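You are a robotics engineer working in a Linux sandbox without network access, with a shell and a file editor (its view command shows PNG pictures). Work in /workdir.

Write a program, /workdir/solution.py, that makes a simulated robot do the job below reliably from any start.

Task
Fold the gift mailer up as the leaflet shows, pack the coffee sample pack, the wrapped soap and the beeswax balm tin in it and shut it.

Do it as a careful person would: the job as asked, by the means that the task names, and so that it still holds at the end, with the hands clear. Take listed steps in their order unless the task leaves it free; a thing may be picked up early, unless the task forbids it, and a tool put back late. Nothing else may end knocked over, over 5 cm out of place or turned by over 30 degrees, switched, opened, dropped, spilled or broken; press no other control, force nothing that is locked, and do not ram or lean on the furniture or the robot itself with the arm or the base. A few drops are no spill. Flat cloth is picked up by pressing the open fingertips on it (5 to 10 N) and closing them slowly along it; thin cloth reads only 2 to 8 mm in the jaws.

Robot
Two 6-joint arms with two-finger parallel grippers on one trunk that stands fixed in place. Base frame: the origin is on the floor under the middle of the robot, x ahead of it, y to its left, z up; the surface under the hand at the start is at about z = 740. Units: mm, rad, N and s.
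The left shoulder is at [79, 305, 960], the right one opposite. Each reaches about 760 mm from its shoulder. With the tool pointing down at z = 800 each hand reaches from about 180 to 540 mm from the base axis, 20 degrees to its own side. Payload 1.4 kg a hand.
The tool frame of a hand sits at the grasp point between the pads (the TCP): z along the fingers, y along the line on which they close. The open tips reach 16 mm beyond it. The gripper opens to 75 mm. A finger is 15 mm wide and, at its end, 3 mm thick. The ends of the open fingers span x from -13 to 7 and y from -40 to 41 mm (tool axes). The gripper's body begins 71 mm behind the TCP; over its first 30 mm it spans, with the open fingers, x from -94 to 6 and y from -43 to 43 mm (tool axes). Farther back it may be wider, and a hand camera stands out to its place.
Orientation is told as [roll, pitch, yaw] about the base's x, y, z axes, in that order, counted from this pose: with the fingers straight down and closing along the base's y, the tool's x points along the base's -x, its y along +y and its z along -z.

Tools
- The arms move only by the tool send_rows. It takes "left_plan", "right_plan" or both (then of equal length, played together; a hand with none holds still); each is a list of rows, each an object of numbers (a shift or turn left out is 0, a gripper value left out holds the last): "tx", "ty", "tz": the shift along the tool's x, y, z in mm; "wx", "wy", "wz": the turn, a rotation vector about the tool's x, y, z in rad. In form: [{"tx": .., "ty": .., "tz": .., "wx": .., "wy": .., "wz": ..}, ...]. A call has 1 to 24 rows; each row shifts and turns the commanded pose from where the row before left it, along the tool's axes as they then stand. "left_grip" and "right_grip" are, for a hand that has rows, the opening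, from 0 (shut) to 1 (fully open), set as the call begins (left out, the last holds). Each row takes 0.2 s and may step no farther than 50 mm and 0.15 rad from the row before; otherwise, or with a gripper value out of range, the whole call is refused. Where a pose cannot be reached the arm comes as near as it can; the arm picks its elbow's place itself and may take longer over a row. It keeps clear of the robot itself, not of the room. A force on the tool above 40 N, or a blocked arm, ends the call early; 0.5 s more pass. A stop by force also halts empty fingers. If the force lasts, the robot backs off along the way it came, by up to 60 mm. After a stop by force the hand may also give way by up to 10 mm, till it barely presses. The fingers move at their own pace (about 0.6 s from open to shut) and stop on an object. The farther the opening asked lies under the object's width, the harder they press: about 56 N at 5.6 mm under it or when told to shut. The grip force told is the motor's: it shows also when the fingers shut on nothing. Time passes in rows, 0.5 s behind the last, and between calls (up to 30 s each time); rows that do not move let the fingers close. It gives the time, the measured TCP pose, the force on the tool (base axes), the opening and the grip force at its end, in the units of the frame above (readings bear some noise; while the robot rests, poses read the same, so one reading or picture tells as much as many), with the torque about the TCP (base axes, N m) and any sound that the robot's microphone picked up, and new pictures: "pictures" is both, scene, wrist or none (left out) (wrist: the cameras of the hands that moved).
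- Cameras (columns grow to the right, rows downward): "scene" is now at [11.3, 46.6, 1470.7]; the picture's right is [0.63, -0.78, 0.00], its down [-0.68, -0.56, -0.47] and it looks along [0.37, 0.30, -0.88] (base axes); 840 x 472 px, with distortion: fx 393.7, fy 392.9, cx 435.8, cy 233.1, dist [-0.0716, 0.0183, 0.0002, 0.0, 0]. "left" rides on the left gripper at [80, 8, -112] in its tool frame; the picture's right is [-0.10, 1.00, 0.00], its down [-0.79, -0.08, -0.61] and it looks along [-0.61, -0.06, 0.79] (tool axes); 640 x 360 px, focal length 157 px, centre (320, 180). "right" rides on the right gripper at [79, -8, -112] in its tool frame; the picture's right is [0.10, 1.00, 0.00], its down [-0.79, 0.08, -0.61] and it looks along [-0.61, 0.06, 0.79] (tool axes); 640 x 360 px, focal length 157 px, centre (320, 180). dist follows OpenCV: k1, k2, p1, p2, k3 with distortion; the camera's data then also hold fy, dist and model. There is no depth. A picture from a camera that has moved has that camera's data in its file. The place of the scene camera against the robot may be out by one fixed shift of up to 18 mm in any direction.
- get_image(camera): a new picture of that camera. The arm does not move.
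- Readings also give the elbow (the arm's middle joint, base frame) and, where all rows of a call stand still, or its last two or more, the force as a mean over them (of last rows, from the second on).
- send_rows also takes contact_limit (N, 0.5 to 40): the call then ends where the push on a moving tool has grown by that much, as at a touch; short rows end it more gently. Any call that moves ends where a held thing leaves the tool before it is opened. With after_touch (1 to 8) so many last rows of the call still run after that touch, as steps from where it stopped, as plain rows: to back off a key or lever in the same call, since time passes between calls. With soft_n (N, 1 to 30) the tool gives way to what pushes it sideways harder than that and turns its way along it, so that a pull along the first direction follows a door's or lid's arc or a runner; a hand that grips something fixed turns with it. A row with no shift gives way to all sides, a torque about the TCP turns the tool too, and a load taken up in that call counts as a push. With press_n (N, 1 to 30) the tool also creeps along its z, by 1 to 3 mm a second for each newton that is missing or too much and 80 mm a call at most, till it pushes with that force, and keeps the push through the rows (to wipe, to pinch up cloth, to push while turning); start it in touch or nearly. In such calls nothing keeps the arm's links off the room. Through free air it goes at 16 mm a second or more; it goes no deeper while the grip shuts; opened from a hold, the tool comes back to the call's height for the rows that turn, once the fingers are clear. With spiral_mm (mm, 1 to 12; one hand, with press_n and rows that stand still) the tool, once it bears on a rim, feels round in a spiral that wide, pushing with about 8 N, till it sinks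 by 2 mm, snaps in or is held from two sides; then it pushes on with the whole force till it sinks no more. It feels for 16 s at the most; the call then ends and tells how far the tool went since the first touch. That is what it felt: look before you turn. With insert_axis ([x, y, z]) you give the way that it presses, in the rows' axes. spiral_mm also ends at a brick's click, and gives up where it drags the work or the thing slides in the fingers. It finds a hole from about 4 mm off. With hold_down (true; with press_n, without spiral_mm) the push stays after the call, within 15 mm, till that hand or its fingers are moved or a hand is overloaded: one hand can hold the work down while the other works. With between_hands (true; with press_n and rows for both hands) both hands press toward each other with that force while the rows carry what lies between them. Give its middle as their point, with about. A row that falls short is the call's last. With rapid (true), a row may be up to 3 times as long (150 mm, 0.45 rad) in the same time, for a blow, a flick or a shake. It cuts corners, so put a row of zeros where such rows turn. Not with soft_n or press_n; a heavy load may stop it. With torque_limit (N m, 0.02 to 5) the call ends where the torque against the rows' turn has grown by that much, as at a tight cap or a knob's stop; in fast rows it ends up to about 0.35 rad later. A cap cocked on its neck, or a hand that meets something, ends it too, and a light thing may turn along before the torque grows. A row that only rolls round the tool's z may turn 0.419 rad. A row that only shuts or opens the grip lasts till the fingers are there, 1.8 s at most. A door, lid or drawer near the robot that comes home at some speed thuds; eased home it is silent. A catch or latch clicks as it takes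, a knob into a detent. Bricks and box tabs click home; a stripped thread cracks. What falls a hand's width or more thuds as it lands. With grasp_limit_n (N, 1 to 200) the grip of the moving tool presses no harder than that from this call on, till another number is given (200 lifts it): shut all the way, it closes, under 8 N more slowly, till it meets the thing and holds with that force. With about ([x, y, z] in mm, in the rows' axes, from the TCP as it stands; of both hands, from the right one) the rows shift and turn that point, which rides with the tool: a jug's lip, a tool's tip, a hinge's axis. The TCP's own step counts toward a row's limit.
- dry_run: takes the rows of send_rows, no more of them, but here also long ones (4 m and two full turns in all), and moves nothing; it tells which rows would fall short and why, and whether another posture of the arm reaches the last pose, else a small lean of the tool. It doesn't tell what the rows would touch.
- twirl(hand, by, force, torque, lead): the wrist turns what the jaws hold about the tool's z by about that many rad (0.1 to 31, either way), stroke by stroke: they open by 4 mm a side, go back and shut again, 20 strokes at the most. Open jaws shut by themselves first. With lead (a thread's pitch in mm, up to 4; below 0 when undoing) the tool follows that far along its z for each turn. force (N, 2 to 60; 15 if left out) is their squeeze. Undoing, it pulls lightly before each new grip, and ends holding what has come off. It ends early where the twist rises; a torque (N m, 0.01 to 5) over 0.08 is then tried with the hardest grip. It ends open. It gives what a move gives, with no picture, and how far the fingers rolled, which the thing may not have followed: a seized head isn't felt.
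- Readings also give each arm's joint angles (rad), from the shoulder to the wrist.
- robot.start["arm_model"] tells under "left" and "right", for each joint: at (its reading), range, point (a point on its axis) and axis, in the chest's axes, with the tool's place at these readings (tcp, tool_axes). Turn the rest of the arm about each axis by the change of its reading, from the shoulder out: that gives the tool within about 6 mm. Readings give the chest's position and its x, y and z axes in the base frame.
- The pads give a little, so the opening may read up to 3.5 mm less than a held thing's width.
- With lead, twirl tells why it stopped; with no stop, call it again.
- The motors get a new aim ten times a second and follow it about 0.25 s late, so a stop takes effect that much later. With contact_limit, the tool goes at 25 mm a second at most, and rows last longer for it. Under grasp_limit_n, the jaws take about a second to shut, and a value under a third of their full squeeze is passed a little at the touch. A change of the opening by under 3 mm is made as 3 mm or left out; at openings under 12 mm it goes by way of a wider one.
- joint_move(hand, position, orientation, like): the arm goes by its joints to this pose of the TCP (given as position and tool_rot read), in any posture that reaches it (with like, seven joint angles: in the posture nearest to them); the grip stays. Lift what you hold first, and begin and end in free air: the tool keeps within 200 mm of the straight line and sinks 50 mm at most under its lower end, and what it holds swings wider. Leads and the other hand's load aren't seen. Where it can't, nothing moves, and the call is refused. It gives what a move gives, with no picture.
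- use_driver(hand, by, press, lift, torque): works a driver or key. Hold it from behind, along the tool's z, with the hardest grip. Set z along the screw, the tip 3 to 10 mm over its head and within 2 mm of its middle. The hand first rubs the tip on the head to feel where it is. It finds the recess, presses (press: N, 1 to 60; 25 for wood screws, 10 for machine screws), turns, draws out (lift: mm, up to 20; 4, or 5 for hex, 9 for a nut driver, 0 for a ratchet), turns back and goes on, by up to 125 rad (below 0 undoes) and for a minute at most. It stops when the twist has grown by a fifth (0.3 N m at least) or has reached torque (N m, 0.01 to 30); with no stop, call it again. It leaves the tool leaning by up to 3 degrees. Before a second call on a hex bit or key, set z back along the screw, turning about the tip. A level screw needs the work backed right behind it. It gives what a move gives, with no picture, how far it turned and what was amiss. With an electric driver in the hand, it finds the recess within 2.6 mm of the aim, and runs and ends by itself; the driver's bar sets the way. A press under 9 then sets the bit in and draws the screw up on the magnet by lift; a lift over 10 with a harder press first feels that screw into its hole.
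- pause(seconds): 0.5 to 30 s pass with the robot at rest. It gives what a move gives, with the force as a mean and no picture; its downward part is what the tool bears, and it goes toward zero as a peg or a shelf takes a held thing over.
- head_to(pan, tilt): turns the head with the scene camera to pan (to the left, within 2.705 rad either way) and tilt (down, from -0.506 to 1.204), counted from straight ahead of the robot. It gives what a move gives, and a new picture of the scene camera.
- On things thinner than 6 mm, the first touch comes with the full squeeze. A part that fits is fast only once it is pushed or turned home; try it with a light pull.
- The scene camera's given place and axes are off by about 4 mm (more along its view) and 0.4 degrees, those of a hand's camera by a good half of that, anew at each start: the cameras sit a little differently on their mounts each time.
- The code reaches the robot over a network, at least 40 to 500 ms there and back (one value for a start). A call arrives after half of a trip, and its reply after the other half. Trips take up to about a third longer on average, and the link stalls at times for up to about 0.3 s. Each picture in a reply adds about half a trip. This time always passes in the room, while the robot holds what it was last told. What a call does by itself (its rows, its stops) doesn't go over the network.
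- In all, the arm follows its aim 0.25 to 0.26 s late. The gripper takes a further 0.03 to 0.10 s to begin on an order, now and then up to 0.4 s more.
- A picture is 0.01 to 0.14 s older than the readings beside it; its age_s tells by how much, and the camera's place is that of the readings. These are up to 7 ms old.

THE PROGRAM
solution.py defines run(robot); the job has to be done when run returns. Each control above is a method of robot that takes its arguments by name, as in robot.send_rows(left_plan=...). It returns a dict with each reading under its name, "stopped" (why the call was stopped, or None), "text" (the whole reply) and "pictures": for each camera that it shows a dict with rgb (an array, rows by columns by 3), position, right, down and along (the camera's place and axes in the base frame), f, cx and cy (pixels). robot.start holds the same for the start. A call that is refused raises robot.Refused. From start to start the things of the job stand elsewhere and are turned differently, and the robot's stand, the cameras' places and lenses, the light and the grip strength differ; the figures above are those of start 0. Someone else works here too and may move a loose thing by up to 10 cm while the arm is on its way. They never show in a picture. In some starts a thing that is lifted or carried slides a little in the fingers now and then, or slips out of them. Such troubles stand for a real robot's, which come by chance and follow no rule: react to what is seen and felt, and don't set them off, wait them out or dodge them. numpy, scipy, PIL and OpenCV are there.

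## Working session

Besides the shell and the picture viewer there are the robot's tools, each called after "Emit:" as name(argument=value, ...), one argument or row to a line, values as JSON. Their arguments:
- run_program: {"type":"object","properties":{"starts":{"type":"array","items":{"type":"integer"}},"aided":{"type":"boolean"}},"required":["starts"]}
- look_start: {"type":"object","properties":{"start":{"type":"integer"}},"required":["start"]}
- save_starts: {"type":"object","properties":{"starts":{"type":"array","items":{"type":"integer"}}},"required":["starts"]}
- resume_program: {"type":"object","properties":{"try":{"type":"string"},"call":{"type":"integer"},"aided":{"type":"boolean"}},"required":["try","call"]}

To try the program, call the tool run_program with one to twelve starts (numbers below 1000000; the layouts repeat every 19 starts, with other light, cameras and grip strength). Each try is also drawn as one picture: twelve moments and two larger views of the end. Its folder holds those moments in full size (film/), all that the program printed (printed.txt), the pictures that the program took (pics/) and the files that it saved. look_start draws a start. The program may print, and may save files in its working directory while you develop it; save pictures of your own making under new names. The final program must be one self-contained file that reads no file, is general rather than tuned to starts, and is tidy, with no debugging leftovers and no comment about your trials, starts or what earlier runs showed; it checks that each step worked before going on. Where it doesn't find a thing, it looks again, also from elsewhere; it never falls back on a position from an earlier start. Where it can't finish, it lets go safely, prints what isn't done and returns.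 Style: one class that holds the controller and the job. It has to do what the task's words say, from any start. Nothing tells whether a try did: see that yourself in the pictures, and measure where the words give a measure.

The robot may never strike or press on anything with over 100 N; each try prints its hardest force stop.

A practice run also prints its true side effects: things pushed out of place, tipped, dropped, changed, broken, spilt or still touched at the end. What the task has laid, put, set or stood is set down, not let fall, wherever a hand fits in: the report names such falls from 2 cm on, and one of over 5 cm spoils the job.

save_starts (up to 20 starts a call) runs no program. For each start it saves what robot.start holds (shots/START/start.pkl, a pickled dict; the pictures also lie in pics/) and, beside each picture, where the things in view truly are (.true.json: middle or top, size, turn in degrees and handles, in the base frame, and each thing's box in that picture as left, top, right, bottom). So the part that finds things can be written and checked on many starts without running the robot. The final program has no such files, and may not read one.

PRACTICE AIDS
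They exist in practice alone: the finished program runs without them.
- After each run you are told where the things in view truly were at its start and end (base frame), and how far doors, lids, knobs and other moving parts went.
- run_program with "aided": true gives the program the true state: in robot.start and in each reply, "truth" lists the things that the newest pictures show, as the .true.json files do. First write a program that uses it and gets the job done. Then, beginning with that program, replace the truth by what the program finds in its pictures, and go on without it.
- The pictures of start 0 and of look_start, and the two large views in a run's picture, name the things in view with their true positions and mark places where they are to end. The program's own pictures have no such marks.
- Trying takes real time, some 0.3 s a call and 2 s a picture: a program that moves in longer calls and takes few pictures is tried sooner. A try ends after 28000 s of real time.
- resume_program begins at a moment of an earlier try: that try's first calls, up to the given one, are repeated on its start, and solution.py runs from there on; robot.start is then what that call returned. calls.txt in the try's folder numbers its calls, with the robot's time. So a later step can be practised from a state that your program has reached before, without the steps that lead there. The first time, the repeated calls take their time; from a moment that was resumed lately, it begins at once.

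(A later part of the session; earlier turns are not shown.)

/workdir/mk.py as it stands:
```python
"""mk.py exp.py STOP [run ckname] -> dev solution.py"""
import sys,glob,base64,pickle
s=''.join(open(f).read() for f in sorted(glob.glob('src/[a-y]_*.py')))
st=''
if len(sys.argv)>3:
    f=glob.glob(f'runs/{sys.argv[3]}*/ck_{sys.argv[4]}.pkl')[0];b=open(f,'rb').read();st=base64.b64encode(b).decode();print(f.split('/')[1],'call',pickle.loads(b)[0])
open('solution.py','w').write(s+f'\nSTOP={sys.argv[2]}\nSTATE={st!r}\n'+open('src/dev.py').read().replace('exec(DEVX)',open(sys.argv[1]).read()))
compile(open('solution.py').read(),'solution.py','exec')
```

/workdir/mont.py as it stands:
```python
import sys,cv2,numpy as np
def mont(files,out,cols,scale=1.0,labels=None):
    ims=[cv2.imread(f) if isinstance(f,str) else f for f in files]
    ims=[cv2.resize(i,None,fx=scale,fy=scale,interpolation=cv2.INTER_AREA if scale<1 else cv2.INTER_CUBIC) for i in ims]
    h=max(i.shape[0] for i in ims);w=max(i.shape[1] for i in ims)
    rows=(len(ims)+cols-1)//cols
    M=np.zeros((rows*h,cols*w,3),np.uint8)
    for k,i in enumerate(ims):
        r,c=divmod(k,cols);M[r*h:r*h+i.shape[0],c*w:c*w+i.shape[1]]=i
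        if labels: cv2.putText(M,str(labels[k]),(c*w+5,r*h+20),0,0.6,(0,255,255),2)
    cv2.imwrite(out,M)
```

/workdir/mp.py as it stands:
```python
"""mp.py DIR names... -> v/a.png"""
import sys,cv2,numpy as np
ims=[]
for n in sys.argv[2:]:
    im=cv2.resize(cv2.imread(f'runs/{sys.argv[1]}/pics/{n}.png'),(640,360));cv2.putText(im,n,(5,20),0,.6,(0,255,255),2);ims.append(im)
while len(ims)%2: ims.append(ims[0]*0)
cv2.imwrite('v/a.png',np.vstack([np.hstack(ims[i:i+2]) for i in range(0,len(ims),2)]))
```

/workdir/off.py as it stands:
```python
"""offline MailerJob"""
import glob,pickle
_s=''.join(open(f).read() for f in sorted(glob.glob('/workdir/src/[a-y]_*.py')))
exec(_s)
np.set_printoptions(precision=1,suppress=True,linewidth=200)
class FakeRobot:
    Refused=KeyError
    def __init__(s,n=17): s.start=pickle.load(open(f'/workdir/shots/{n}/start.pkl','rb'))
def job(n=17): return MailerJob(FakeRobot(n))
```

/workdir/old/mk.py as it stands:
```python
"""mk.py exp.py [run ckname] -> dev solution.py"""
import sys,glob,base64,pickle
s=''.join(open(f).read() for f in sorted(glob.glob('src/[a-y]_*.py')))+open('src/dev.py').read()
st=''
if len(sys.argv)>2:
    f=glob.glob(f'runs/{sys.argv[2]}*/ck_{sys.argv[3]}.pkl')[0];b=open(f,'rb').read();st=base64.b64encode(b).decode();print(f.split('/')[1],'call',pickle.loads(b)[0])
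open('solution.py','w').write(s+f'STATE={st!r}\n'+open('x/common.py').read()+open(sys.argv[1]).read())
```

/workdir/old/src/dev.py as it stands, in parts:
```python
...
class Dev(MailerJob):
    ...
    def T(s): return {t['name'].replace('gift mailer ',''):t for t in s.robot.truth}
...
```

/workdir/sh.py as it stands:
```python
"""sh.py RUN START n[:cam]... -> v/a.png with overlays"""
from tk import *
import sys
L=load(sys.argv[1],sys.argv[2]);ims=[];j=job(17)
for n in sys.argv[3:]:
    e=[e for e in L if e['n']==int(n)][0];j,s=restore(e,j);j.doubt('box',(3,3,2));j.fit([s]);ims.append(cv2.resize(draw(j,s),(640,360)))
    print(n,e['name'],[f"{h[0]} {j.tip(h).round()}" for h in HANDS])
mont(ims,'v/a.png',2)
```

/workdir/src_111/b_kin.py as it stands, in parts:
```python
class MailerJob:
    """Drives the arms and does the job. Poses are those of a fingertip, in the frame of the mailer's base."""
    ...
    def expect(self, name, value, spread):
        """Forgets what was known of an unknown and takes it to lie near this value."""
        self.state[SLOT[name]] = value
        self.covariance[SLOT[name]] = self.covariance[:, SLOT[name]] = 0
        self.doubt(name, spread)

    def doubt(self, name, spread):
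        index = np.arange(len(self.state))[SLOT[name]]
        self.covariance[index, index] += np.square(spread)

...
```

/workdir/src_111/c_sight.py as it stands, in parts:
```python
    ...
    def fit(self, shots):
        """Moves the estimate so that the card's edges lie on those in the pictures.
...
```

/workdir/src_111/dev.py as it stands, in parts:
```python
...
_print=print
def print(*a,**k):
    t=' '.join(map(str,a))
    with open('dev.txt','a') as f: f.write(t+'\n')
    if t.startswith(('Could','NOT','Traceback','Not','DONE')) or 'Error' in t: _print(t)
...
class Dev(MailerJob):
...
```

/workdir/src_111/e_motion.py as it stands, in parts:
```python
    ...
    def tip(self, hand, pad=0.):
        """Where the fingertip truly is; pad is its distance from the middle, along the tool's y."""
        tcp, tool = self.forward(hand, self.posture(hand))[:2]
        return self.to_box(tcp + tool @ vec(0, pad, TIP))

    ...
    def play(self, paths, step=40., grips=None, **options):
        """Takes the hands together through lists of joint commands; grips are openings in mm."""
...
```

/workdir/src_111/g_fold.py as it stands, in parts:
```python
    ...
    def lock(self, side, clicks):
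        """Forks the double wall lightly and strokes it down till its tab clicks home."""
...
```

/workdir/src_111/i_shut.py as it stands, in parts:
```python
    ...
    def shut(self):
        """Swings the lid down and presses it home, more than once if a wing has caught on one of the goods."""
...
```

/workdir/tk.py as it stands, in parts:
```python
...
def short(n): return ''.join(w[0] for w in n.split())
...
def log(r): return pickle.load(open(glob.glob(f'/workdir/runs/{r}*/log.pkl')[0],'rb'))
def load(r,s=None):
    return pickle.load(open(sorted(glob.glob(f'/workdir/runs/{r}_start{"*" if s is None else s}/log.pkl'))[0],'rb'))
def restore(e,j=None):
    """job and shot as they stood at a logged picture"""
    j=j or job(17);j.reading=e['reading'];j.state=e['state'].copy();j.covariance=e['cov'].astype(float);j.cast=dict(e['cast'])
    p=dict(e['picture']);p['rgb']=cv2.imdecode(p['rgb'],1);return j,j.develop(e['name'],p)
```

```bash
cd /workdir && cat > y/e1.py <<'E'
def _play2(s,paths,*a,**k):
    MailerJob.play(s,paths,*a,**k)
    s.robot.get_image(camera='scene');T=s.robot.fresh
    _print(s.robot.n,*[f'{h[0]} {s.tip(h).round()}' for h in paths],*[f"{short(n)}={T[n]['now']:.1f}" for n in ('lid','tuck flap','left lid wing','left wall top') if n in T])
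Dev.play=_play2
def main(j):
    j.expect('lid',80,2);j.expect('tuck flap',98,2)
    j.shut()
PEEK=()
E
cat y/base.py y/e1.py > y/run.py; python mk.py y/run.py 99 113_start203 625; cat tk.py
```

```text
113_start203 call 625
"""tracker test helpers"""
from off import *
import time
from mont import mont
OFF17={'left':[.43,-1.3,1.55,-1.1,1.88,1.2],'right':[-.18,.16,.74,-.93,.42,1.48]}
def short(n): return ''.join(w[0] for w in n.split())
def truth(d,ang):
    T={t['name'].replace('gift mailer ',''):t for t in d.get('truth',[])}
    for n in CREASES:
        if n in T: ang[n]=T[n]['now']
    if 'gift mailer' not in T: return None
    PV={n:PANELS[n][1] for n in('front wall','back wall','left outer wall','right outer wall') if n in T}
    A=np.array([(0,0)]+list(PV.values()),float);B=np.array([T['gift mailer']['centre'][:2]]+[T[n]['pivot'][:2] for n in PV],float)
    a=A-A.mean(0);c=B-B.mean(0)
    y=np.degrees(np.arctan2((a[:,0]*c[:,1]-a[:,1]*c[:,0]).sum(),(a*c).sum())) if len(A)>3 else T['gift mailer']['yaw']
    return np.r_[B.mean(0)-turned(UP,y)[:2,:2]@A.mean(0),y,T['gift mailer']['tilt']]
def draw(j,shot,k=2,crop=True):
    cam=j.corrected(shot);e=j.edges(cam);im=cv2.resize(shot['rgb'][...,::-1],None,fx=k,fy=k,interpolation=cv2.INTER_CUBIC)
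    if len(e['weight']):
        ev=j.evidence(cam,e,np.arange(-1.5,1.6,.5)).max(1)
        for p,v in zip(e['pixels'],ev): cv2.circle(im,np.int32(np.round(((p+.5)*k-.5)*8)),8,(0,255,0) if v>.3 else (0,0,255),-1,cv2.LINE_AA,3)
    for c in cv2.findContours(cv2.resize(shot['hidden'],None,fx=k,fy=k),1,2)[0]: cv2.polylines(im,[c],True,(255,200,0),1)
    if crop and shot['name']=='scene':
        c=(project(cam,j.to_world((0,40,30)))[0]*k).astype(int);c=np.clip(c,(160*k,90*k),(im.shape[1]-160*k,im.shape[0]-90*k))
        im=cv2.resize(im[c[1]-90*k:c[1]+90*k,c[0]-160*k:c[0]+160*k],None,fx=2,fy=2)
    return im
def log(r): return pickle.load(open(glob.glob(f'/workdir/runs/{r}*/log.pkl')[0],'rb'))
def load(r,s=None):
    return pickle.load(open(sorted(glob.glob(f'/workdir/runs/{r}_start{"*" if s is None else s}/log.pkl'))[0],'rb'))
def restore(e,j=None):
    """job and shot as they stood at a logged picture"""
    j=j or job(17);j.reading=e['reading'];j.state=e['state'].copy();j.covariance=e['cov'].astype(float);j.cast=dict(e['cast'])
    p=dict(e['picture']);p['rgb']=cv2.imdecode(p['rgb'],1);return j,j.develop(e['name'],p)
```

Emit:
resume_program(
  try="113_start203",
  call=625,
  aided=true,
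)

```text
start 203: the program ran to its end; ended at 1056 s after 22 calls; force stops 0; side effects: none; picture: runs/115_start203/film.png
truly, at the start (base frame, mm): gift mailer middle [391.0, 23.0, 741.0], turned -49.0 degrees; coffee sample pack middle [307.0, -287.0, 756.0], turned 91.0 degrees; gift mailer inside top [394.0, 25.0, 743.0], turned -49.0 degrees; wrapped soap middle [394.0, -285.0, 756.0], turned 91.0 degrees; beeswax balm tin middle [467.0, -283.0, 756.0], turned 91.0 degrees; gift mailer left front ear middle [266.0, 54.0, 741.0], turned to -0.0 degrees (shut 90.0, open 0.0); gift mailer left outer wall middle [316.0, 109.0, 741.0], turned to -0.0 degrees (shut 90.0, open 0.0); goods board middle [382.0, -285.0, 744.0], turned 91.0 degrees; gift mailer left wall top middle [296.0, 132.0, 741.0], turned to -0.0 degrees (shut 90.0, open 0.0); gift mailer front wall middle [335.0, -27.0, 741.0], turned to 0.0 degrees (shut 90.0, open 0.0); gift mailer left inner wall middle [277.0, 154.0, 741.0], turned to -0.0 degrees (shut 90.0, open 0.0); gift mailer left back ear middle [378.0, 151.0, 741.0], turned to 0.0 degrees (shut 90.0, open 0.0); gift mailer back wall middle [449.0, 72.0, 741.0], turned to -0.0 degrees (shut 90.0, open 0.0); gift mailer right front ear middle [405.0, -106.0, 741.0], turned to -0.0 degrees (shut 90.0, open 0.0); gift mailer right outer wall middle [467.0, -64.0, 741.0], turned to -0.0 degrees (shut 90.0, open 0.0); gift mailer left lid wing middle [441.0, 194.0, 741.0], turned to 0.0 degrees (shut 90.0, open 0.0)
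truly, at the end (base frame, mm): gift mailer middle [408.0, 95.0, 741.0], turned -84.0 degrees; coffee sample pack middle [414.0, 144.0, 751.0], turned 94.0 degrees; gift mailer right wall top middle [416.0, 10.0, 795.0], turned to 83.9 degrees (shut 90.0, open 0.0); gift mailer right lid wing middle [413.0, 19.0, 782.0], turned to 92.5 degrees (shut 90.0, open 0.0); gift mailer lid middle [409.0, 95.0, 801.0], turned to 80.6 degrees (shut 90.0, open 0.0); gift mailer tuck flap middle [362.0, 90.0, 785.0], turned to 97.5 degrees (shut 90.0, open 0.0); gift mailer right inner wall middle [416.0, 14.0, 770.0], turned to 95.3 degrees (shut 90.0, open 0.0); gift mailer right outer wall middle [417.0, 7.0, 768.0], turned to 89.5 degrees (shut 90.0, open 0.0); gift mailer left wall top middle [399.0, 180.0, 794.0], turned to 94.1 degrees (shut 90.0, open 0.0); gift mailer front wall middle [359.0, 90.0, 768.0], turned to 89.2 degrees (shut 90.0, open 0.0); gift mailer left lid wing middle [398.0, 170.0, 782.0], turned to 92.2 degrees (shut 90.0, open 0.0); gift mailer left outer wall middle [399.0, 183.0, 768.0], turned to 89.5 degrees (shut 90.0, open 0.0); gift mailer left inner wall middle [400.0, 176.0, 768.0], turned to 85.1 degrees (shut 90.0, open 0.0); gift mailer back wall middle [456.0, 100.0, 768.0], turned to 91.2 degrees (shut 90.0, open 0.0); goods board middle [382.0, -285.0, 744.0], turned 91.0 degrees; checked napkin middle [577.0, 571.0, 765.0], its own corners [[546.0, 574.0, 741.0], [606.0, 498.0, 745.0], [652.0, 574.0, 779.0], [488.0, 603.0, 742.0]], 20% lying open
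truly, parts that move: gift mailer left front ear turns from 90 (shut) to 0 (open) degrees: -0 at the start, -0 to -0 on the way, -0 at the end; gift mailer left outer wall turns from 90 (shut) to 0 (open) degrees: -0 at the start, -0 to 90.5 on the way, 89.5 at the end; gift mailer left wall top turns from 90 (shut) to 0 (open) degrees: -0 at the start, -0 to 94.9 on the way, 94.1 at the end; gift mailer front wall turns from 90 (shut) to 0 (open) degrees: 0 at the start, 0 to 89.2 on the way, 89.2 at the end; gift mailer left inner wall turns from 90 (shut) to 0 (open) degrees: -0 at the start, -0 to 85.1 on the way, 85.1 at the end; gift mailer left back ear turns from 90 (shut) to 0 (open) degrees: 0 at the start, 0 to 0 on the way, 0 at the end; gift mailer back wall turns from 90 (shut) to 0 (open) degrees: -0 at the start, -0 to 91.2 on the way, 91.2 at the end; gift mailer right front ear turns from 90 (shut) to 0 (open) degrees: -0 at the start, -0 to -0 on the way, -0 at the end
627 l [-100.  -22.  102.] l=79.7 tf=98.1 llw=92.2 lwt=94.9
630 l [-90. -12.  59.] l=79.7 tf=98.1 llw=92.2 lwt=94.9
632 l [-88.  -6.  61.] l=79.7 tf=98.1 llw=92.2 lwt=94.9
634 l [-85.  -5.  63.] l=79.7 tf=98.1 llw=92.2 lwt=94.9
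636 l [-89. -13.  52.] l=79.7 tf=98.1 llw=92.2 lwt=94.5
638 r [  4. -34.  81.] l=79.6 tf=98.1 llw=92.2 lwt=94.5
640 r [ 11. -45.  59.] l [-88. -12.  53.] l=89.6 tf=90.0 llw=92.2 lwt=94.1
642 r [ 12. -45.  56.] l=91.5 tf=88.0 llw=92.2 lwt=94.1
645 r [ 60. -36. 158.] l=90.3 tf=89.3 llw=92.2 lwt=94.1
647 l [-136.  -41.  170.] l=80.6 tf=97.5 llw=92.2 lwt=94.1
```

```bash
cd /workdir && cat > t56.py <<'E'
from tk import *
import sys,glob
for d in ['113_start203','108_start4','113_start199','111_start30','111_start20','111_start21','111_start22','111_start24','109_start4','109_start6','108_start2','108_start8','102_start7','102_start10']:
    L=pickle.load(open(f'runs/{d}/log.pkl','rb'));E=[e for e in L if e['stage']=='shut the lid'][-3:]
    j=job(17);shots=[]
    try:
        for e in E: j,s=restore(e,j);shots.append(s)
    except Exception as x: print(d,x);continue
    st,cov=j.state.copy(),j.covariance.copy();out=[]
    for a in (70,75,80,85,91):
        j.state,j.covariance=st.copy(),cov.copy();j.doubt('box',(5,5,3));j.expect('lid',a,1);j.expect('tuck flap',179-a,1)
        sc,sh=j.fit(shots);out.append(f"{a}:{sc:.1f}/{sh:.2f}>{j['lid']:.0f}")
    print(d,[e['name'][0] for e in E],E[0]['truth'].get('lid',{}).get('now'),*out)
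E
python t56.py; python sh.py 113 203 623 624 625
```

```text
113_start203 ['s', 'l', 'r'] 79.7 70:102.1/0.96>72 75:102.9/0.96>76 80:103.5/0.97>80 85:104.8/0.97>84 91:104.7/0.96>91
108_start4 ['s', 'l', 'r'] 78.0 70:117.2/0.96>72 75:118.7/0.96>76 80:119.9/0.97>79 85:122.3/0.96>86 91:121.8/0.96>91
113_start199 ['s', 'l', 'r'] 91.4 70:107.9/0.89>70 75:108.2/0.94>76 80:113.0/0.96>81 85:117.8/0.97>85 91:125.6/0.98>92
111_start30 ['s', 'l', 'r'] 91.4 70:96.5/0.88>71 75:97.7/0.94>76 80:103.5/0.96>80 85:107.9/0.98>85 91:108.3/0.98>92
111_start20 ['s', 'l', 'r'] 91.4 70:93.0/0.89>70 75:95.5/0.94>76 80:100.3/0.96>80 85:104.1/0.97>85 91:107.9/0.97>92
111_start21 ['s', 'l', 'r'] 91.4 70:87.3/0.89>71 75:92.3/0.93>75 80:98.1/0.96>80 85:104.2/0.97>86 91:104.1/0.98>91
111_start22 ['s', 'l', 'r'] 91.4 70:104.6/0.88>71 75:110.8/0.94>76 80:113.3/0.95>80 85:120.3/0.97>86 91:122.3/0.97>91
111_start24 ['s', 'l', 'r'] 91.4 70:107.7/0.89>70 75:110.3/0.94>76 80:115.1/0.97>80 85:120.3/0.98>85 91:124.5/0.99>92
109_start4 ['s', 'l', 'r'] 91.4 70:116.5/0.93>71 75:115.9/0.96>76 80:119.4/0.97>80 85:127.6/0.99>86 91:129.5/0.99>92
109_start6 ['s', 'l', 'r'] 91.3 70:103.2/0.89>71 75:105.0/0.93>76 80:109.0/0.95>80 85:115.0/0.96>85 91:118.7/0.97>92
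108_start2 ['s', 'l', 'r'] 91.4 70:91.1/0.88>70 75:91.5/0.92>76 80:97.9/0.96>80 85:105.0/0.98>86 91:106.2/0.98>92
108_start8 ['s', 'l', 'r'] 91.3 70:93.6/0.87>70 75:96.1/0.93>76 80:100.1/0.95>80 85:108.0/0.98>86 91:110.1/0.98>92
102_start7 ['s', 'l', 'r'] 91.2 70:95.7/0.89>70 75:97.1/0.94>76 80:100.2/0.96>80 85:105.2/0.97>85 91:110.0/0.98>92
102_start10 ['s', 'l', 'r'] 91.4 70:85.3/0.88>71 75:94.6/0.94>76 80:100.6/0.96>80 85:104.5/0.97>86 91:110.5/0.98>91
623 scene ['l [-348.   -2.  236.]', 'r [169. -54. 235.]']
624 left ['l [-347.   -2.  235.]', 'r [170. -52. 235.]']
625 right ['l [-350.   -0.  236.]', 'r [167. -54. 234.]']
```

View /workdir/v/a.png

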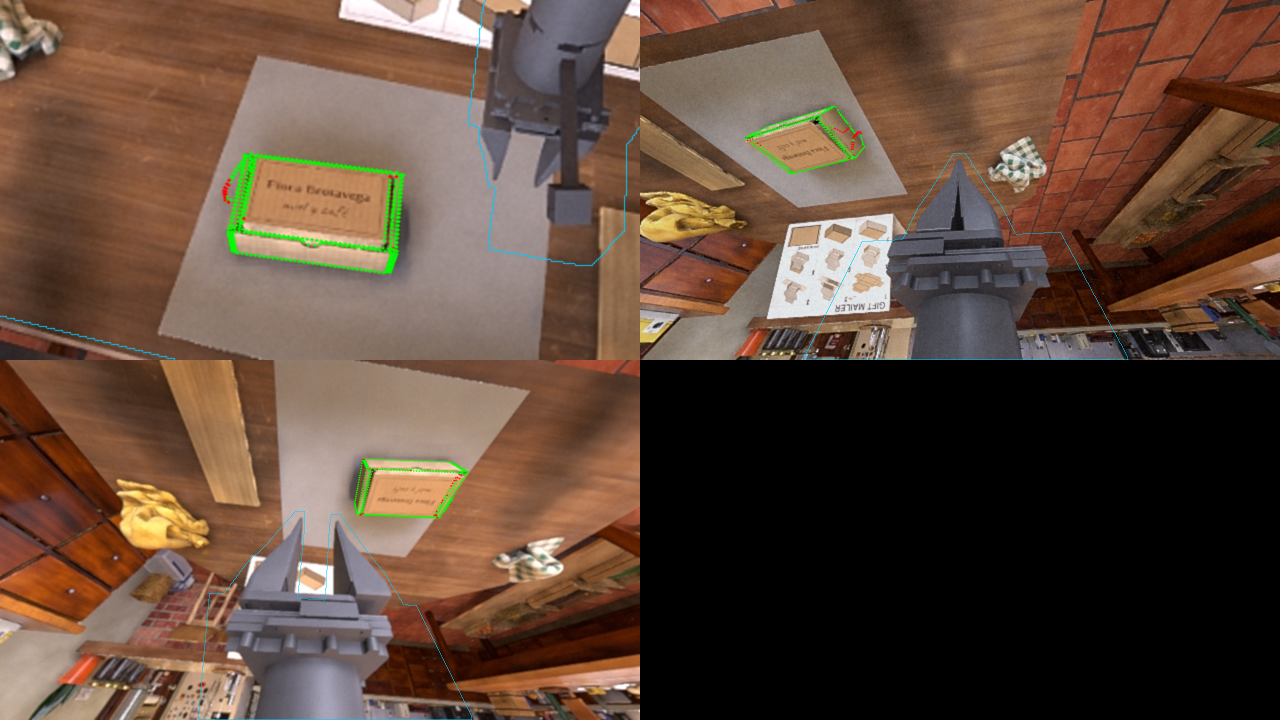

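```bash
cd /workdir
cat > solution.py <<'E'
def run(robot):
    print(robot.start['text'][:1500])
    for c in ('scene','right','left'):
        d=robot.get_image(camera=c)
    print([(t['name'][12:],t.get('now'),t.get('tilt'),t['centre']) for t in robot.get_image(camera='scene')['truth'] if 'gift' in t['name']])
E
ls runs/112_start205/pics | grep png | sed -n 62,110p | tr '\n' ' '
```

```text
405_scene.png 406_left.png 407_right.png 410_left.png 422_scene.png 424_scene.png 428_right.png 431_right.png 447_right.png 448_scene.png 459_scene.png 461_scene.png 463_scene.png 467_right.png 470_right.png 486_right.png 487_scene.png 498_scene.png 500_scene.png 502_scene.png 506_right.png 509_right.png 528_scene.png 530_scene.png 534_right.png 537_right.png 553_right.png 554_scene.png 564_scene.png 566_scene.png 568_left.png 577_right.png 603_scene.png 604_left.png 605_right.png 607_left.png 615_right.png 636_scene.png 637_left.png 638_right.png 640_right.png 647_left.png 671_scene.png 672_left.png 673_right.png 675_left.png 680_right.png 712_scene.png 713_left.png 
```

Emit:
resume_program(
  try="112_start199",
  call=328,
  aided=true,
)

```text
start 199: the program crashed; ended at 515 s after 4 calls; force stops 0; side effects: parcel box lid is still touched; parcel box left dust is still touched; parcel box right side is still touched; parcel box right inner is still touched; picture: runs/116_start199/film.png
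truly, at the start (base frame, mm): gift mailer middle [406.0, 116.0, 741.0], turned -103.0 degrees; coffee sample pack middle [467.0, -207.0, 756.0], turned -117.0 degrees; gift mailer inside top [410.0, 115.0, 743.0], turned -103.0 degrees; wrapped soap middle [390.0, -167.0, 756.0], turned -117.0 degrees; beeswax balm tin middle [325.0, -134.0, 756.0], turned -117.0 degrees; gift mailer front wall middle [332.0, 132.0, 741.0], turned to 0.0 degrees (shut 90.0, open 0.0); goods board middle [400.0, -173.0, 744.0], turned -117.0 degrees; gift mailer right front ear middle [310.0, 29.0, 741.0], turned to -0.0 degrees (shut 90.0, open 0.0); gift mailer right outer wall middle [381.0, 4.0, 741.0], turned to -0.0 degrees (shut 90.0, open 0.0); gift mailer left front ear middle [357.0, 235.0, 741.0], turned to -0.0 degrees (shut 90.0, open 0.0); gift mailer right inner wall middle [368.0, -54.0, 741.0], turned to 0.0 degrees (shut 90.0, open 0.0); gift mailer right wall top middle [374.0, -26.0, 741.0], turned to -0.0 degrees (shut 90.0, open 0.0); gift mailer left outer wall middle [431.0, 228.0, 741.0], turned to -0.0 degrees (shut 90.0, open 0.0); gift mailer back wall middle [480.0, 99.0, 741.0], turned to -0.0 degrees (shut 90.0, open 0.0); gift mailer right back ear middle [455.0, -4.0, 741.0], turned to 0.0 degrees (shut 90.0, open 0.0); gift mailer left wall top middle [437.0, 257.0, 741.0], turned to -0.0 degrees (shut 90.0, open 0.0)
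truly, at the end (base frame, mm): gift mailer middle [422.0, 180.0, 742.0], turned -86.0 degrees; coffee sample pack middle [467.0, -207.0, 756.0], turned -117.0 degrees; gift mailer inside top [426.0, 180.0, 743.0], turned -86.0 degrees; beeswax balm tin middle [325.0, -134.0, 756.0], turned -117.0 degrees; gift mailer right inner wall middle [427.0, 98.0, 771.0], turned to 110.6 degrees (shut 90.0, open 0.0); gift mailer right outer wall middle [428.0, 92.0, 768.0], turned to 90.0 degrees (shut 90.0, open 0.0); gift mailer right wall top middle [427.0, 95.0, 796.0], turned to 69.5 degrees (shut 90.0, open 0.0); gift mailer right front ear middle [399.0, 93.0, 767.0], turned to 89.5 degrees (shut 90.0, open 0.0); gift mailer left lid wing middle [462.0, 279.0, 843.0], turned to -0.3 degrees (shut 90.0, open 0.0); gift mailer lid middle [469.0, 183.0, 842.0], turned to 2.0 degrees (shut 90.0, open 0.0); gift mailer left wall top middle [416.0, 265.0, 795.0], turned to 82.3 degrees (shut 90.0, open 0.0); gift mailer right lid wing middle [475.0, 87.0, 843.0], turned to -0.9 degrees (shut 90.0, open 0.0); gift mailer tuck flap middle [456.0, 182.0, 910.0], turned to 24.1 degrees (shut 90.0, open 0.0); gift mailer front wall middle [372.0, 177.0, 768.0], turned to 88.6 degrees (shut 90.0, open 0.0); gift mailer back wall middle [471.0, 183.0, 768.0], turned to 90.4 degrees (shut 90.0, open 0.0); gift mailer left inner wall middle [417.0, 261.0, 770.0], turned to 96.8 degrees (shut 90.0, open 0.0)
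truly, parts that move: gift mailer front wall turns from 90 (shut) to 0 (open) degrees: 0 at the start, 0 to 142.8 on the way, 88.6 at the end; gift mailer right front ear turns from 90 (shut) to 0 (open) degrees: -0 at the start, -13.3 to 150.3 on the way, 89.5 at the end; gift mailer right outer wall turns from 90 (shut) to 0 (open) degrees: -0 at the start, -0 to 90.5 on the way, 90 at the end; gift mailer left front ear turns from 90 (shut) to 0 (open) degrees: -0 at the start, -13.3 to 153.3 on the way, 89.4 at the end; gift mailer right inner wall turns from 90 (shut) to 0 (open) degrees: 0 at the start, 0 to 111.4 on the way, 110.6 at the end; gift mailer right wall top turns from 90 (shut) to 0 (open) degrees: -0 at the start, -0 to 99 on the way, 69.5 at the end; gift mailer left outer wall turns from 90 (shut) to 0 (open) degrees: -0 at the start, -0 to 90.5 on the way, 89.5 at the end; gift mailer back wall turns from 90 (shut) to 0 (open) degrees: -0 at the start, -0 to 138 on the way, 90.4 at the end
t: 514.5
left_position: [460.2, 255.2, 864.2]
left_tool_rot: [-0.129, 0.956, 1.509]
left_force: [0.9, -0.1, 0.0]
left_wrist_torque: [-0.04, 0.0, 0.0]
left_opening: 2.3
left_grip_force: 53.8
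left_joint angles: [-0.291, 0.84, 0.0, 1.569, 1.004, 0.634, 1.15]
left_elbow: [267.1, 362.0, 1136.0]
right_position: [423.2, 96.2, 780.3]
right_tool_rot: [0.04, -0.666, 0.026]
right_force: [3.4, 5.9, -1.0]
right_wrist_torque: [-0.09, -0.01, -0.08]
right_opening: 12.8
right_grip_force: 0.3
right_joint angles: [0.92, 0.916, 0.0, 1.379, 0.358, 2.044, 0.759]
right_elbow: [198.9, -118.0, 1121.0]
left joints allow a turn about the tool's z of: [3.316, -0.873]
right joints allow a turn about the tool's z of: [1.222, -2.793]
chest position: [-0.1, 0.0, 960.2]
chest axes: [[1.0, 0.0, 0.0], [0.0, 1.0, 0.0], [0.0, 0.0, 1.0]]
head pan, tilt: [0.25, 1.051]
stopped in row 2 (right hand): the held thing left the tool; the commanded pose is now the measured one
Traceback (most recent call last):
  File "solution.py", line 5, in run
    print([(t['name'][12:],t.get('now'),t.get('tilt'),t['centre']) for t in robot.get_image(camera='scene')['truth'] if 'gift' in t['name']])
                                                      ~^^^^^^^^^^
KeyError: 'centre'
```

```bash
cd /workdir && cat > solution.py <<'E'
def run(robot):
    print('\n'.join(l for l in robot.start['text'].split('\n') if not l.startswith(('chest','head','left joints','right joints','left_e','right_e'))))
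    for c in ('scene','right','left'):
        d=robot.get_image(camera=c)
E
python mp.py 112_start205 502_scene 506_right 509_right 528_scene 534_right 537_right;  sed -n 468,500p runs/112_start205/calls.txt | tr '\n' ';'
```

```text
468 740.5 s send_rows;469 741.5 s send_rows;470 742.3 s send_rows;471 743.1 s send_rows;472 744.5 s send_rows;473 745.3 s send_rows;474 746.1 s send_rows;475 746.9 s send_rows;476 747.7 s send_rows;477 750.3 s send_rows;478 751.5 s pause;479 752.7 s send_rows;480 753.5 s send_rows;481 754.3 s send_rows;482 755.7 s send_rows;483 757.4 s send_rows;484 760.4 s send_rows;485 760.5 s get_image;486 764.3 s send_rows;487 764.4 s get_image;488 768.6 s send_rows;489 770.2 s send_rows;490 772.3 s pause;491 772.4 s get_image;492 773.9 s send_rows;493 775.5 s pause;494 775.6 s get_image;495 776.5 s send_rows;496 777.3 s send_rows;497 778.1 s send_rows;498 779.1 s send_rows;499 779.9 s send_rows;500 781.5 s send_rows;
```

Emit:
resume_program(
  try="112_start199",
  call=329,
  aided=true,
)

```text
start 199: the program ran to its end; ended at 518 s after 3 calls; force stops 1, the hardest at 40 N; side effects: parcel box is still touched; parcel box lid is still touched; parcel box left dust is still touched; parcel box right side is still touched; parcel box right inner is still touched; picture: runs/117_start199/film.png
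truly, at the start (base frame, mm): gift mailer middle [406.0, 116.0, 741.0], turned -103.0 degrees; coffee sample pack middle [467.0, -207.0, 756.0], turned -117.0 degrees; gift mailer inside top [410.0, 115.0, 743.0], turned -103.0 degrees; wrapped soap middle [390.0, -167.0, 756.0], turned -117.0 degrees; beeswax balm tin middle [325.0, -134.0, 756.0], turned -117.0 degrees; gift mailer front wall middle [332.0, 132.0, 741.0], turned to 0.0 degrees (shut 90.0, open 0.0); goods board middle [400.0, -173.0, 744.0], turned -117.0 degrees; gift mailer right front ear middle [310.0, 29.0, 741.0], turned to -0.0 degrees (shut 90.0, open 0.0); gift mailer right outer wall middle [381.0, 4.0, 741.0], turned to -0.0 degrees (shut 90.0, open 0.0); gift mailer left front ear middle [357.0, 235.0, 741.0], turned to -0.0 degrees (shut 90.0, open 0.0); gift mailer right inner wall middle [368.0, -54.0, 741.0], turned to 0.0 degrees (shut 90.0, open 0.0); gift mailer right wall top middle [374.0, -26.0, 741.0], turned to -0.0 degrees (shut 90.0, open 0.0); gift mailer left outer wall middle [431.0, 228.0, 741.0], turned to -0.0 degrees (shut 90.0, open 0.0); gift mailer back wall middle [480.0, 99.0, 741.0], turned to -0.0 degrees (shut 90.0, open 0.0); gift mailer right back ear middle [455.0, -4.0, 741.0], turned to 0.0 degrees (shut 90.0, open 0.0); gift mailer left wall top middle [437.0, 257.0, 741.0], turned to -0.0 degrees (shut 90.0, open 0.0)
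truly, at the end (base frame, mm): gift mailer middle [422.0, 179.0, 742.0], turned -86.0 degrees; coffee sample pack middle [467.0, -207.0, 756.0], turned -117.0 degrees; gift mailer inside top [426.0, 179.0, 743.0], turned -86.0 degrees; beeswax balm tin middle [325.0, -134.0, 756.0], turned -117.0 degrees; gift mailer right outer wall middle [427.0, 91.0, 768.0], turned to 89.7 degrees (shut 90.0, open 0.0); gift mailer right inner wall middle [427.0, 98.0, 770.0], turned to 100.9 degrees (shut 90.0, open 0.0); gift mailer right front ear middle [399.0, 92.0, 767.0], turned to 89.4 degrees (shut 90.0, open 0.0); gift mailer left lid wing middle [462.0, 278.0, 843.0], turned to -0.5 degrees (shut 90.0, open 0.0); gift mailer right wall top middle [427.0, 94.0, 795.0], turned to 79.3 degrees (shut 90.0, open 0.0); gift mailer lid middle [468.0, 182.0, 842.0], turned to 1.7 degrees (shut 90.0, open 0.0); gift mailer left wall top middle [416.0, 264.0, 795.0], turned to 82.3 degrees (shut 90.0, open 0.0); gift mailer tuck flap middle [456.0, 181.0, 910.0], turned to 24.1 degrees (shut 90.0, open 0.0); gift mailer front wall middle [372.0, 176.0, 768.0], turned to 88.6 degrees (shut 90.0, open 0.0); gift mailer right lid wing middle [475.0, 86.0, 843.0], turned to -0.9 degrees (shut 90.0, open 0.0); gift mailer back wall middle [470.0, 182.0, 768.0], turned to 90.4 degrees (shut 90.0, open 0.0); gift mailer left inner wall middle [416.0, 260.0, 770.0], turned to 96.8 degrees (shut 90.0, open 0.0)
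truly, parts that move: gift mailer front wall turns from 90 (shut) to 0 (open) degrees: 0 at the start, 0 to 88.6 on the way, 88.6 at the end; gift mailer right front ear turns from 90 (shut) to 0 (open) degrees: -0 at the start, -0 to 89.4 on the way, 89.4 at the end; gift mailer right outer wall turns from 90 (shut) to 0 (open) degrees: -0 at the start, -0 to 89.7 on the way, 89.7 at the end; gift mailer left front ear turns from 90 (shut) to 0 (open) degrees: -0 at the start, -0 to -0 on the way, -0 at the end; gift mailer right inner wall turns from 90 (shut) to 0 (open) degrees: 0 at the start, 0 to 106.7 on the way, 100.9 at the end; gift mailer right wall top turns from 90 (shut) to 0 (open) degrees: -0 at the start, -0 to 79.3 on the way, 79.3 at the end; gift mailer left outer wall turns from 90 (shut) to 0 (open) degrees: -0 at the start, -0 to -0 on the way, -0 at the end; gift mailer back wall turns from 90 (shut) to 0 (open) degrees: -0 at the start, -0 to 90.4 on the way, 90.4 at the end
t: 517.2
left_position: [460.0, 255.0, 864.2]
left_tool_rot: [-0.127, 0.958, 1.511]
left_force: [0.8, -0.3, 0.1]
left_wrist_torque: [-0.04, 0.0, 0.03]
left_opening: 2.3
left_grip_force: 53.8
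left_joint angles: [-0.29, 0.84, 0.0, 1.569, 1.004, 0.634, 1.15]
right_position: [418.1, 95.2, 763.2]
right_tool_rot: [0.035, -0.63, 0.033]
right_force: [0.0, 0.5, 0.4]
right_wrist_torque: [-0.01, -0.04, -0.04]
right_opening: 9.6
right_grip_force: 1.0
right_joint angles: [0.918, 0.951, 0.0, 1.374, 0.358, 2.019, 0.768]
stops so far: 1, the hardest at 40 N
stopped in row 10 (right hand): the force on the tool passed its limit at 40 N (the readings are from after the stop); the commanded pose is now the measured one
```

View /workdir/v/a.png

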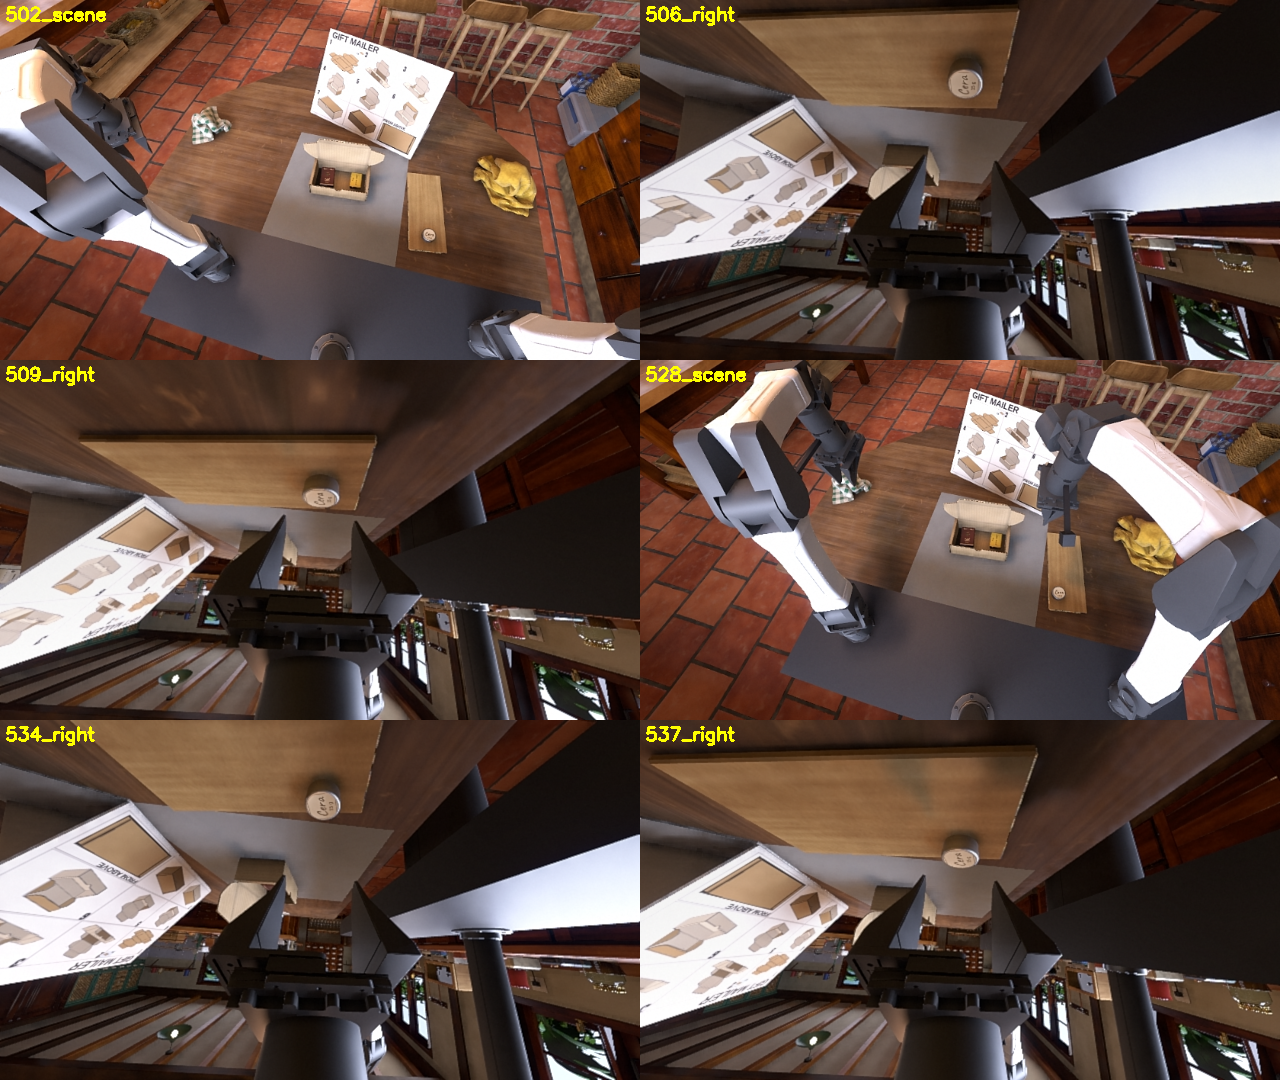

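```bash
cd /workdir && grep -h "^Could" runs/10[2-9]_*/printed.txt runs/11[0-3]_*/printed.txt | sed 's/\[.*\]//' | sort | uniq -c | sort -rn | cut -c1-170; grep -il "someone\|moved by" runs/*/printed.txt | head; for f in runs/10[2-9]_*/dev.txt runs/11[0-3]_*/dev.txt; do grep -H "^!!" $f | grep -v "held thing\|click" | cut -c1-170; done | tail -32
```

```text
     11 Could not move the mailer this time: the front wall is not in the fingers.
      6 Could not pack the wrapped soap this time: the wrapped soap is no longer where it was.
      6 Could not pack the beeswax balm tin this time: the beeswax balm tin is no longer where it was.
      6 Could not fold in the left wing this time: an arm was stopped.
      5 Could not pack the wrapped soap this time: the wrapped soap has been moved.
      5 Could not make room this time: the right hand cannot reach .
      5 Could not fold in the right wing this time: the lid is not in the fingers.
      4 Could not raise the walls this time: the front wall does not fold over.
      3 Could not put the board back this time: no hand gets behind what is to be pushed.
      3 Could not pack the beeswax balm tin this time: the beeswax balm tin is not in the fingers.
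      2 Could not pack the wrapped soap this time: the wrapped soap is not in the fingers.
      1 Could not roll the right side wall this time: an arm was stopped.
      1 Could not put the board back this time: the right hand cannot reach .
      1 Could not prise up the front wall this time: an arm was stopped.
      1 Could not pack the coffee sample pack this time: the coffee sample pack is no longer where it was.
      1 Could not pack the coffee sample pack this time: the coffee sample pack has been moved.
      1 Could not pack the beeswax balm tin this time: the beeswax balm tin has been moved.
      1 Could not move the mailer this time: the left hand cannot reach .
runs/102_start10/dev.txt:!! 10 ['stopped in row 18 (right hand): the force on the tool passed its limit at 42 N (the readings are from after th']
runs/102_start10/dev.txt:!! 11 ['stopped in row 4 (right hand): the force on the tool passed its limit at 40 N (the readings are from after the']
runs/102_start14/dev.txt:!! 440 ["right hand out of reach, approached as far as the arm can: row 1 (row 1: the arm can't take that pose from thi"]
runs/102_start14/dev.txt:!! 567 ['right hand out of reach, approached as far as the arm can: row 20 (row 20: joint 4 at its end (1 is at the sho']
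runs/104_start15/dev.txt:!! 273 ['stopped in row 3 (left hand): the force on the tool passed its limit at 40 N (the readings are from after the ']
runs/104_start15/dev.txt:!! 340 ['stopped in row 3 (left hand): the force on the tool passed its limit at 40 N (the readings are from after the ']
runs/104_start15/dev.txt:!! 801 ['stopped in row 1 (right hand): the arm was blocked; the commanded pose is now the measured one']
runs/104_start15/dev.txt:!! 804 ['stopped in row 2 (right hand): the arm was blocked; the commanded pose is now the measured one']
runs/104_start15/dev.txt:!! 806 ['stopped in row 2 (right hand): the arm was blocked; the commanded pose is now the measured one']
runs/104_start15/dev.txt:!! 810 ['stopped in row 1 (right hand): the arm was blocked; the commanded pose is now the measured one']
runs/104_start15/dev.txt:!! 811 ['stopped in row 2 (right hand): the arm was blocked; the commanded pose is now the measured one']
runs/104_start15/dev.txt:!! 830 ['stopped in row 10 (right hand): the arm was blocked; the commanded pose is now the measured one']
runs/104_start15/dev.txt:!! 841 ['stopped in row 1 (right hand): the arm was blocked; the commanded pose is now the measured one']
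runs/104_start15/dev.txt:!! 844 ['stopped in row 2 (right hand): the arm was blocked; the commanded pose is now the measured one']
runs/104_start15/dev.txt:!! 845 ['stopped in row 7 (right hand): the arm was blocked; the commanded pose is now the measured one']
runs/104_start15/dev.txt:!! 878 ['stopped in row 10 (right hand): the arm was blocked; the commanded pose is now the measured one']
runs/104_start15/dev.txt:!! 879 ['stopped in row 10 (right hand): the arm was blocked; the commanded pose is now the measured one']
runs/104_start15/dev.txt:!! 896 ['stopped in row 10 (right hand): the arm was blocked; the commanded pose is now the measured one']
runs/104_start15/dev.txt:!! 897 ['stopped in row 10 (right hand): the arm was blocked; the commanded pose is now the measured one']
runs/104_start15/dev.txt:!! 914 ['stopped in row 1 (right hand): the arm was blocked; the commanded pose is now the measured one']
runs/104_start15/dev.txt:!! 916 ['stopped in row 1 (right hand): the arm was blocked; the commanded pose is now the measured one']
runs/104_start15/dev.txt:!! 917 ['stopped in row 9 (right hand): the arm was blocked; the commanded pose is now the measured one']
runs/104_start15/dev.txt:!! 934 ['stopped in row 10 (right hand): the arm was blocked; the commanded pose is now the measured one']
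runs/104_start15/dev.txt:!! 935 ['stopped in row 10 (right hand): the arm was blocked; the commanded pose is now the measured one']
runs/104_start17/dev.txt:!! 11 ['stopped in row 19 (left hand): the force on the tool passed its limit at 40 N (the readings are from after the']
runs/105_start15/dev.txt:!! 902 ['stopped in row 2 (right hand): the arm was blocked; the commanded pose is now the measured one']
runs/105_start15/dev.txt:!! 903 ['stopped in row 12 (right hand): the arm was blocked; the commanded pose is now the measured one']
runs/105_start15/dev.txt:!! 904 ['stopped in row 14 (right hand): the arm was blocked; the commanded pose is now the measured one']
runs/105_start15/dev.txt:!! 909 ['stopped in row 9 (right hand): the arm was blocked; the commanded pose is now the measured one']
runs/108_start18/dev.txt:!! 872 ['stopped in row 1 (right hand): the force on the tool passed its limit at 40 N (the readings are from after the']
runs/109_start11/dev.txt:!! 45 ['stopped in row 1 (right hand): the force on the tool passed its limit at 40 N (the readings are from after the']
```

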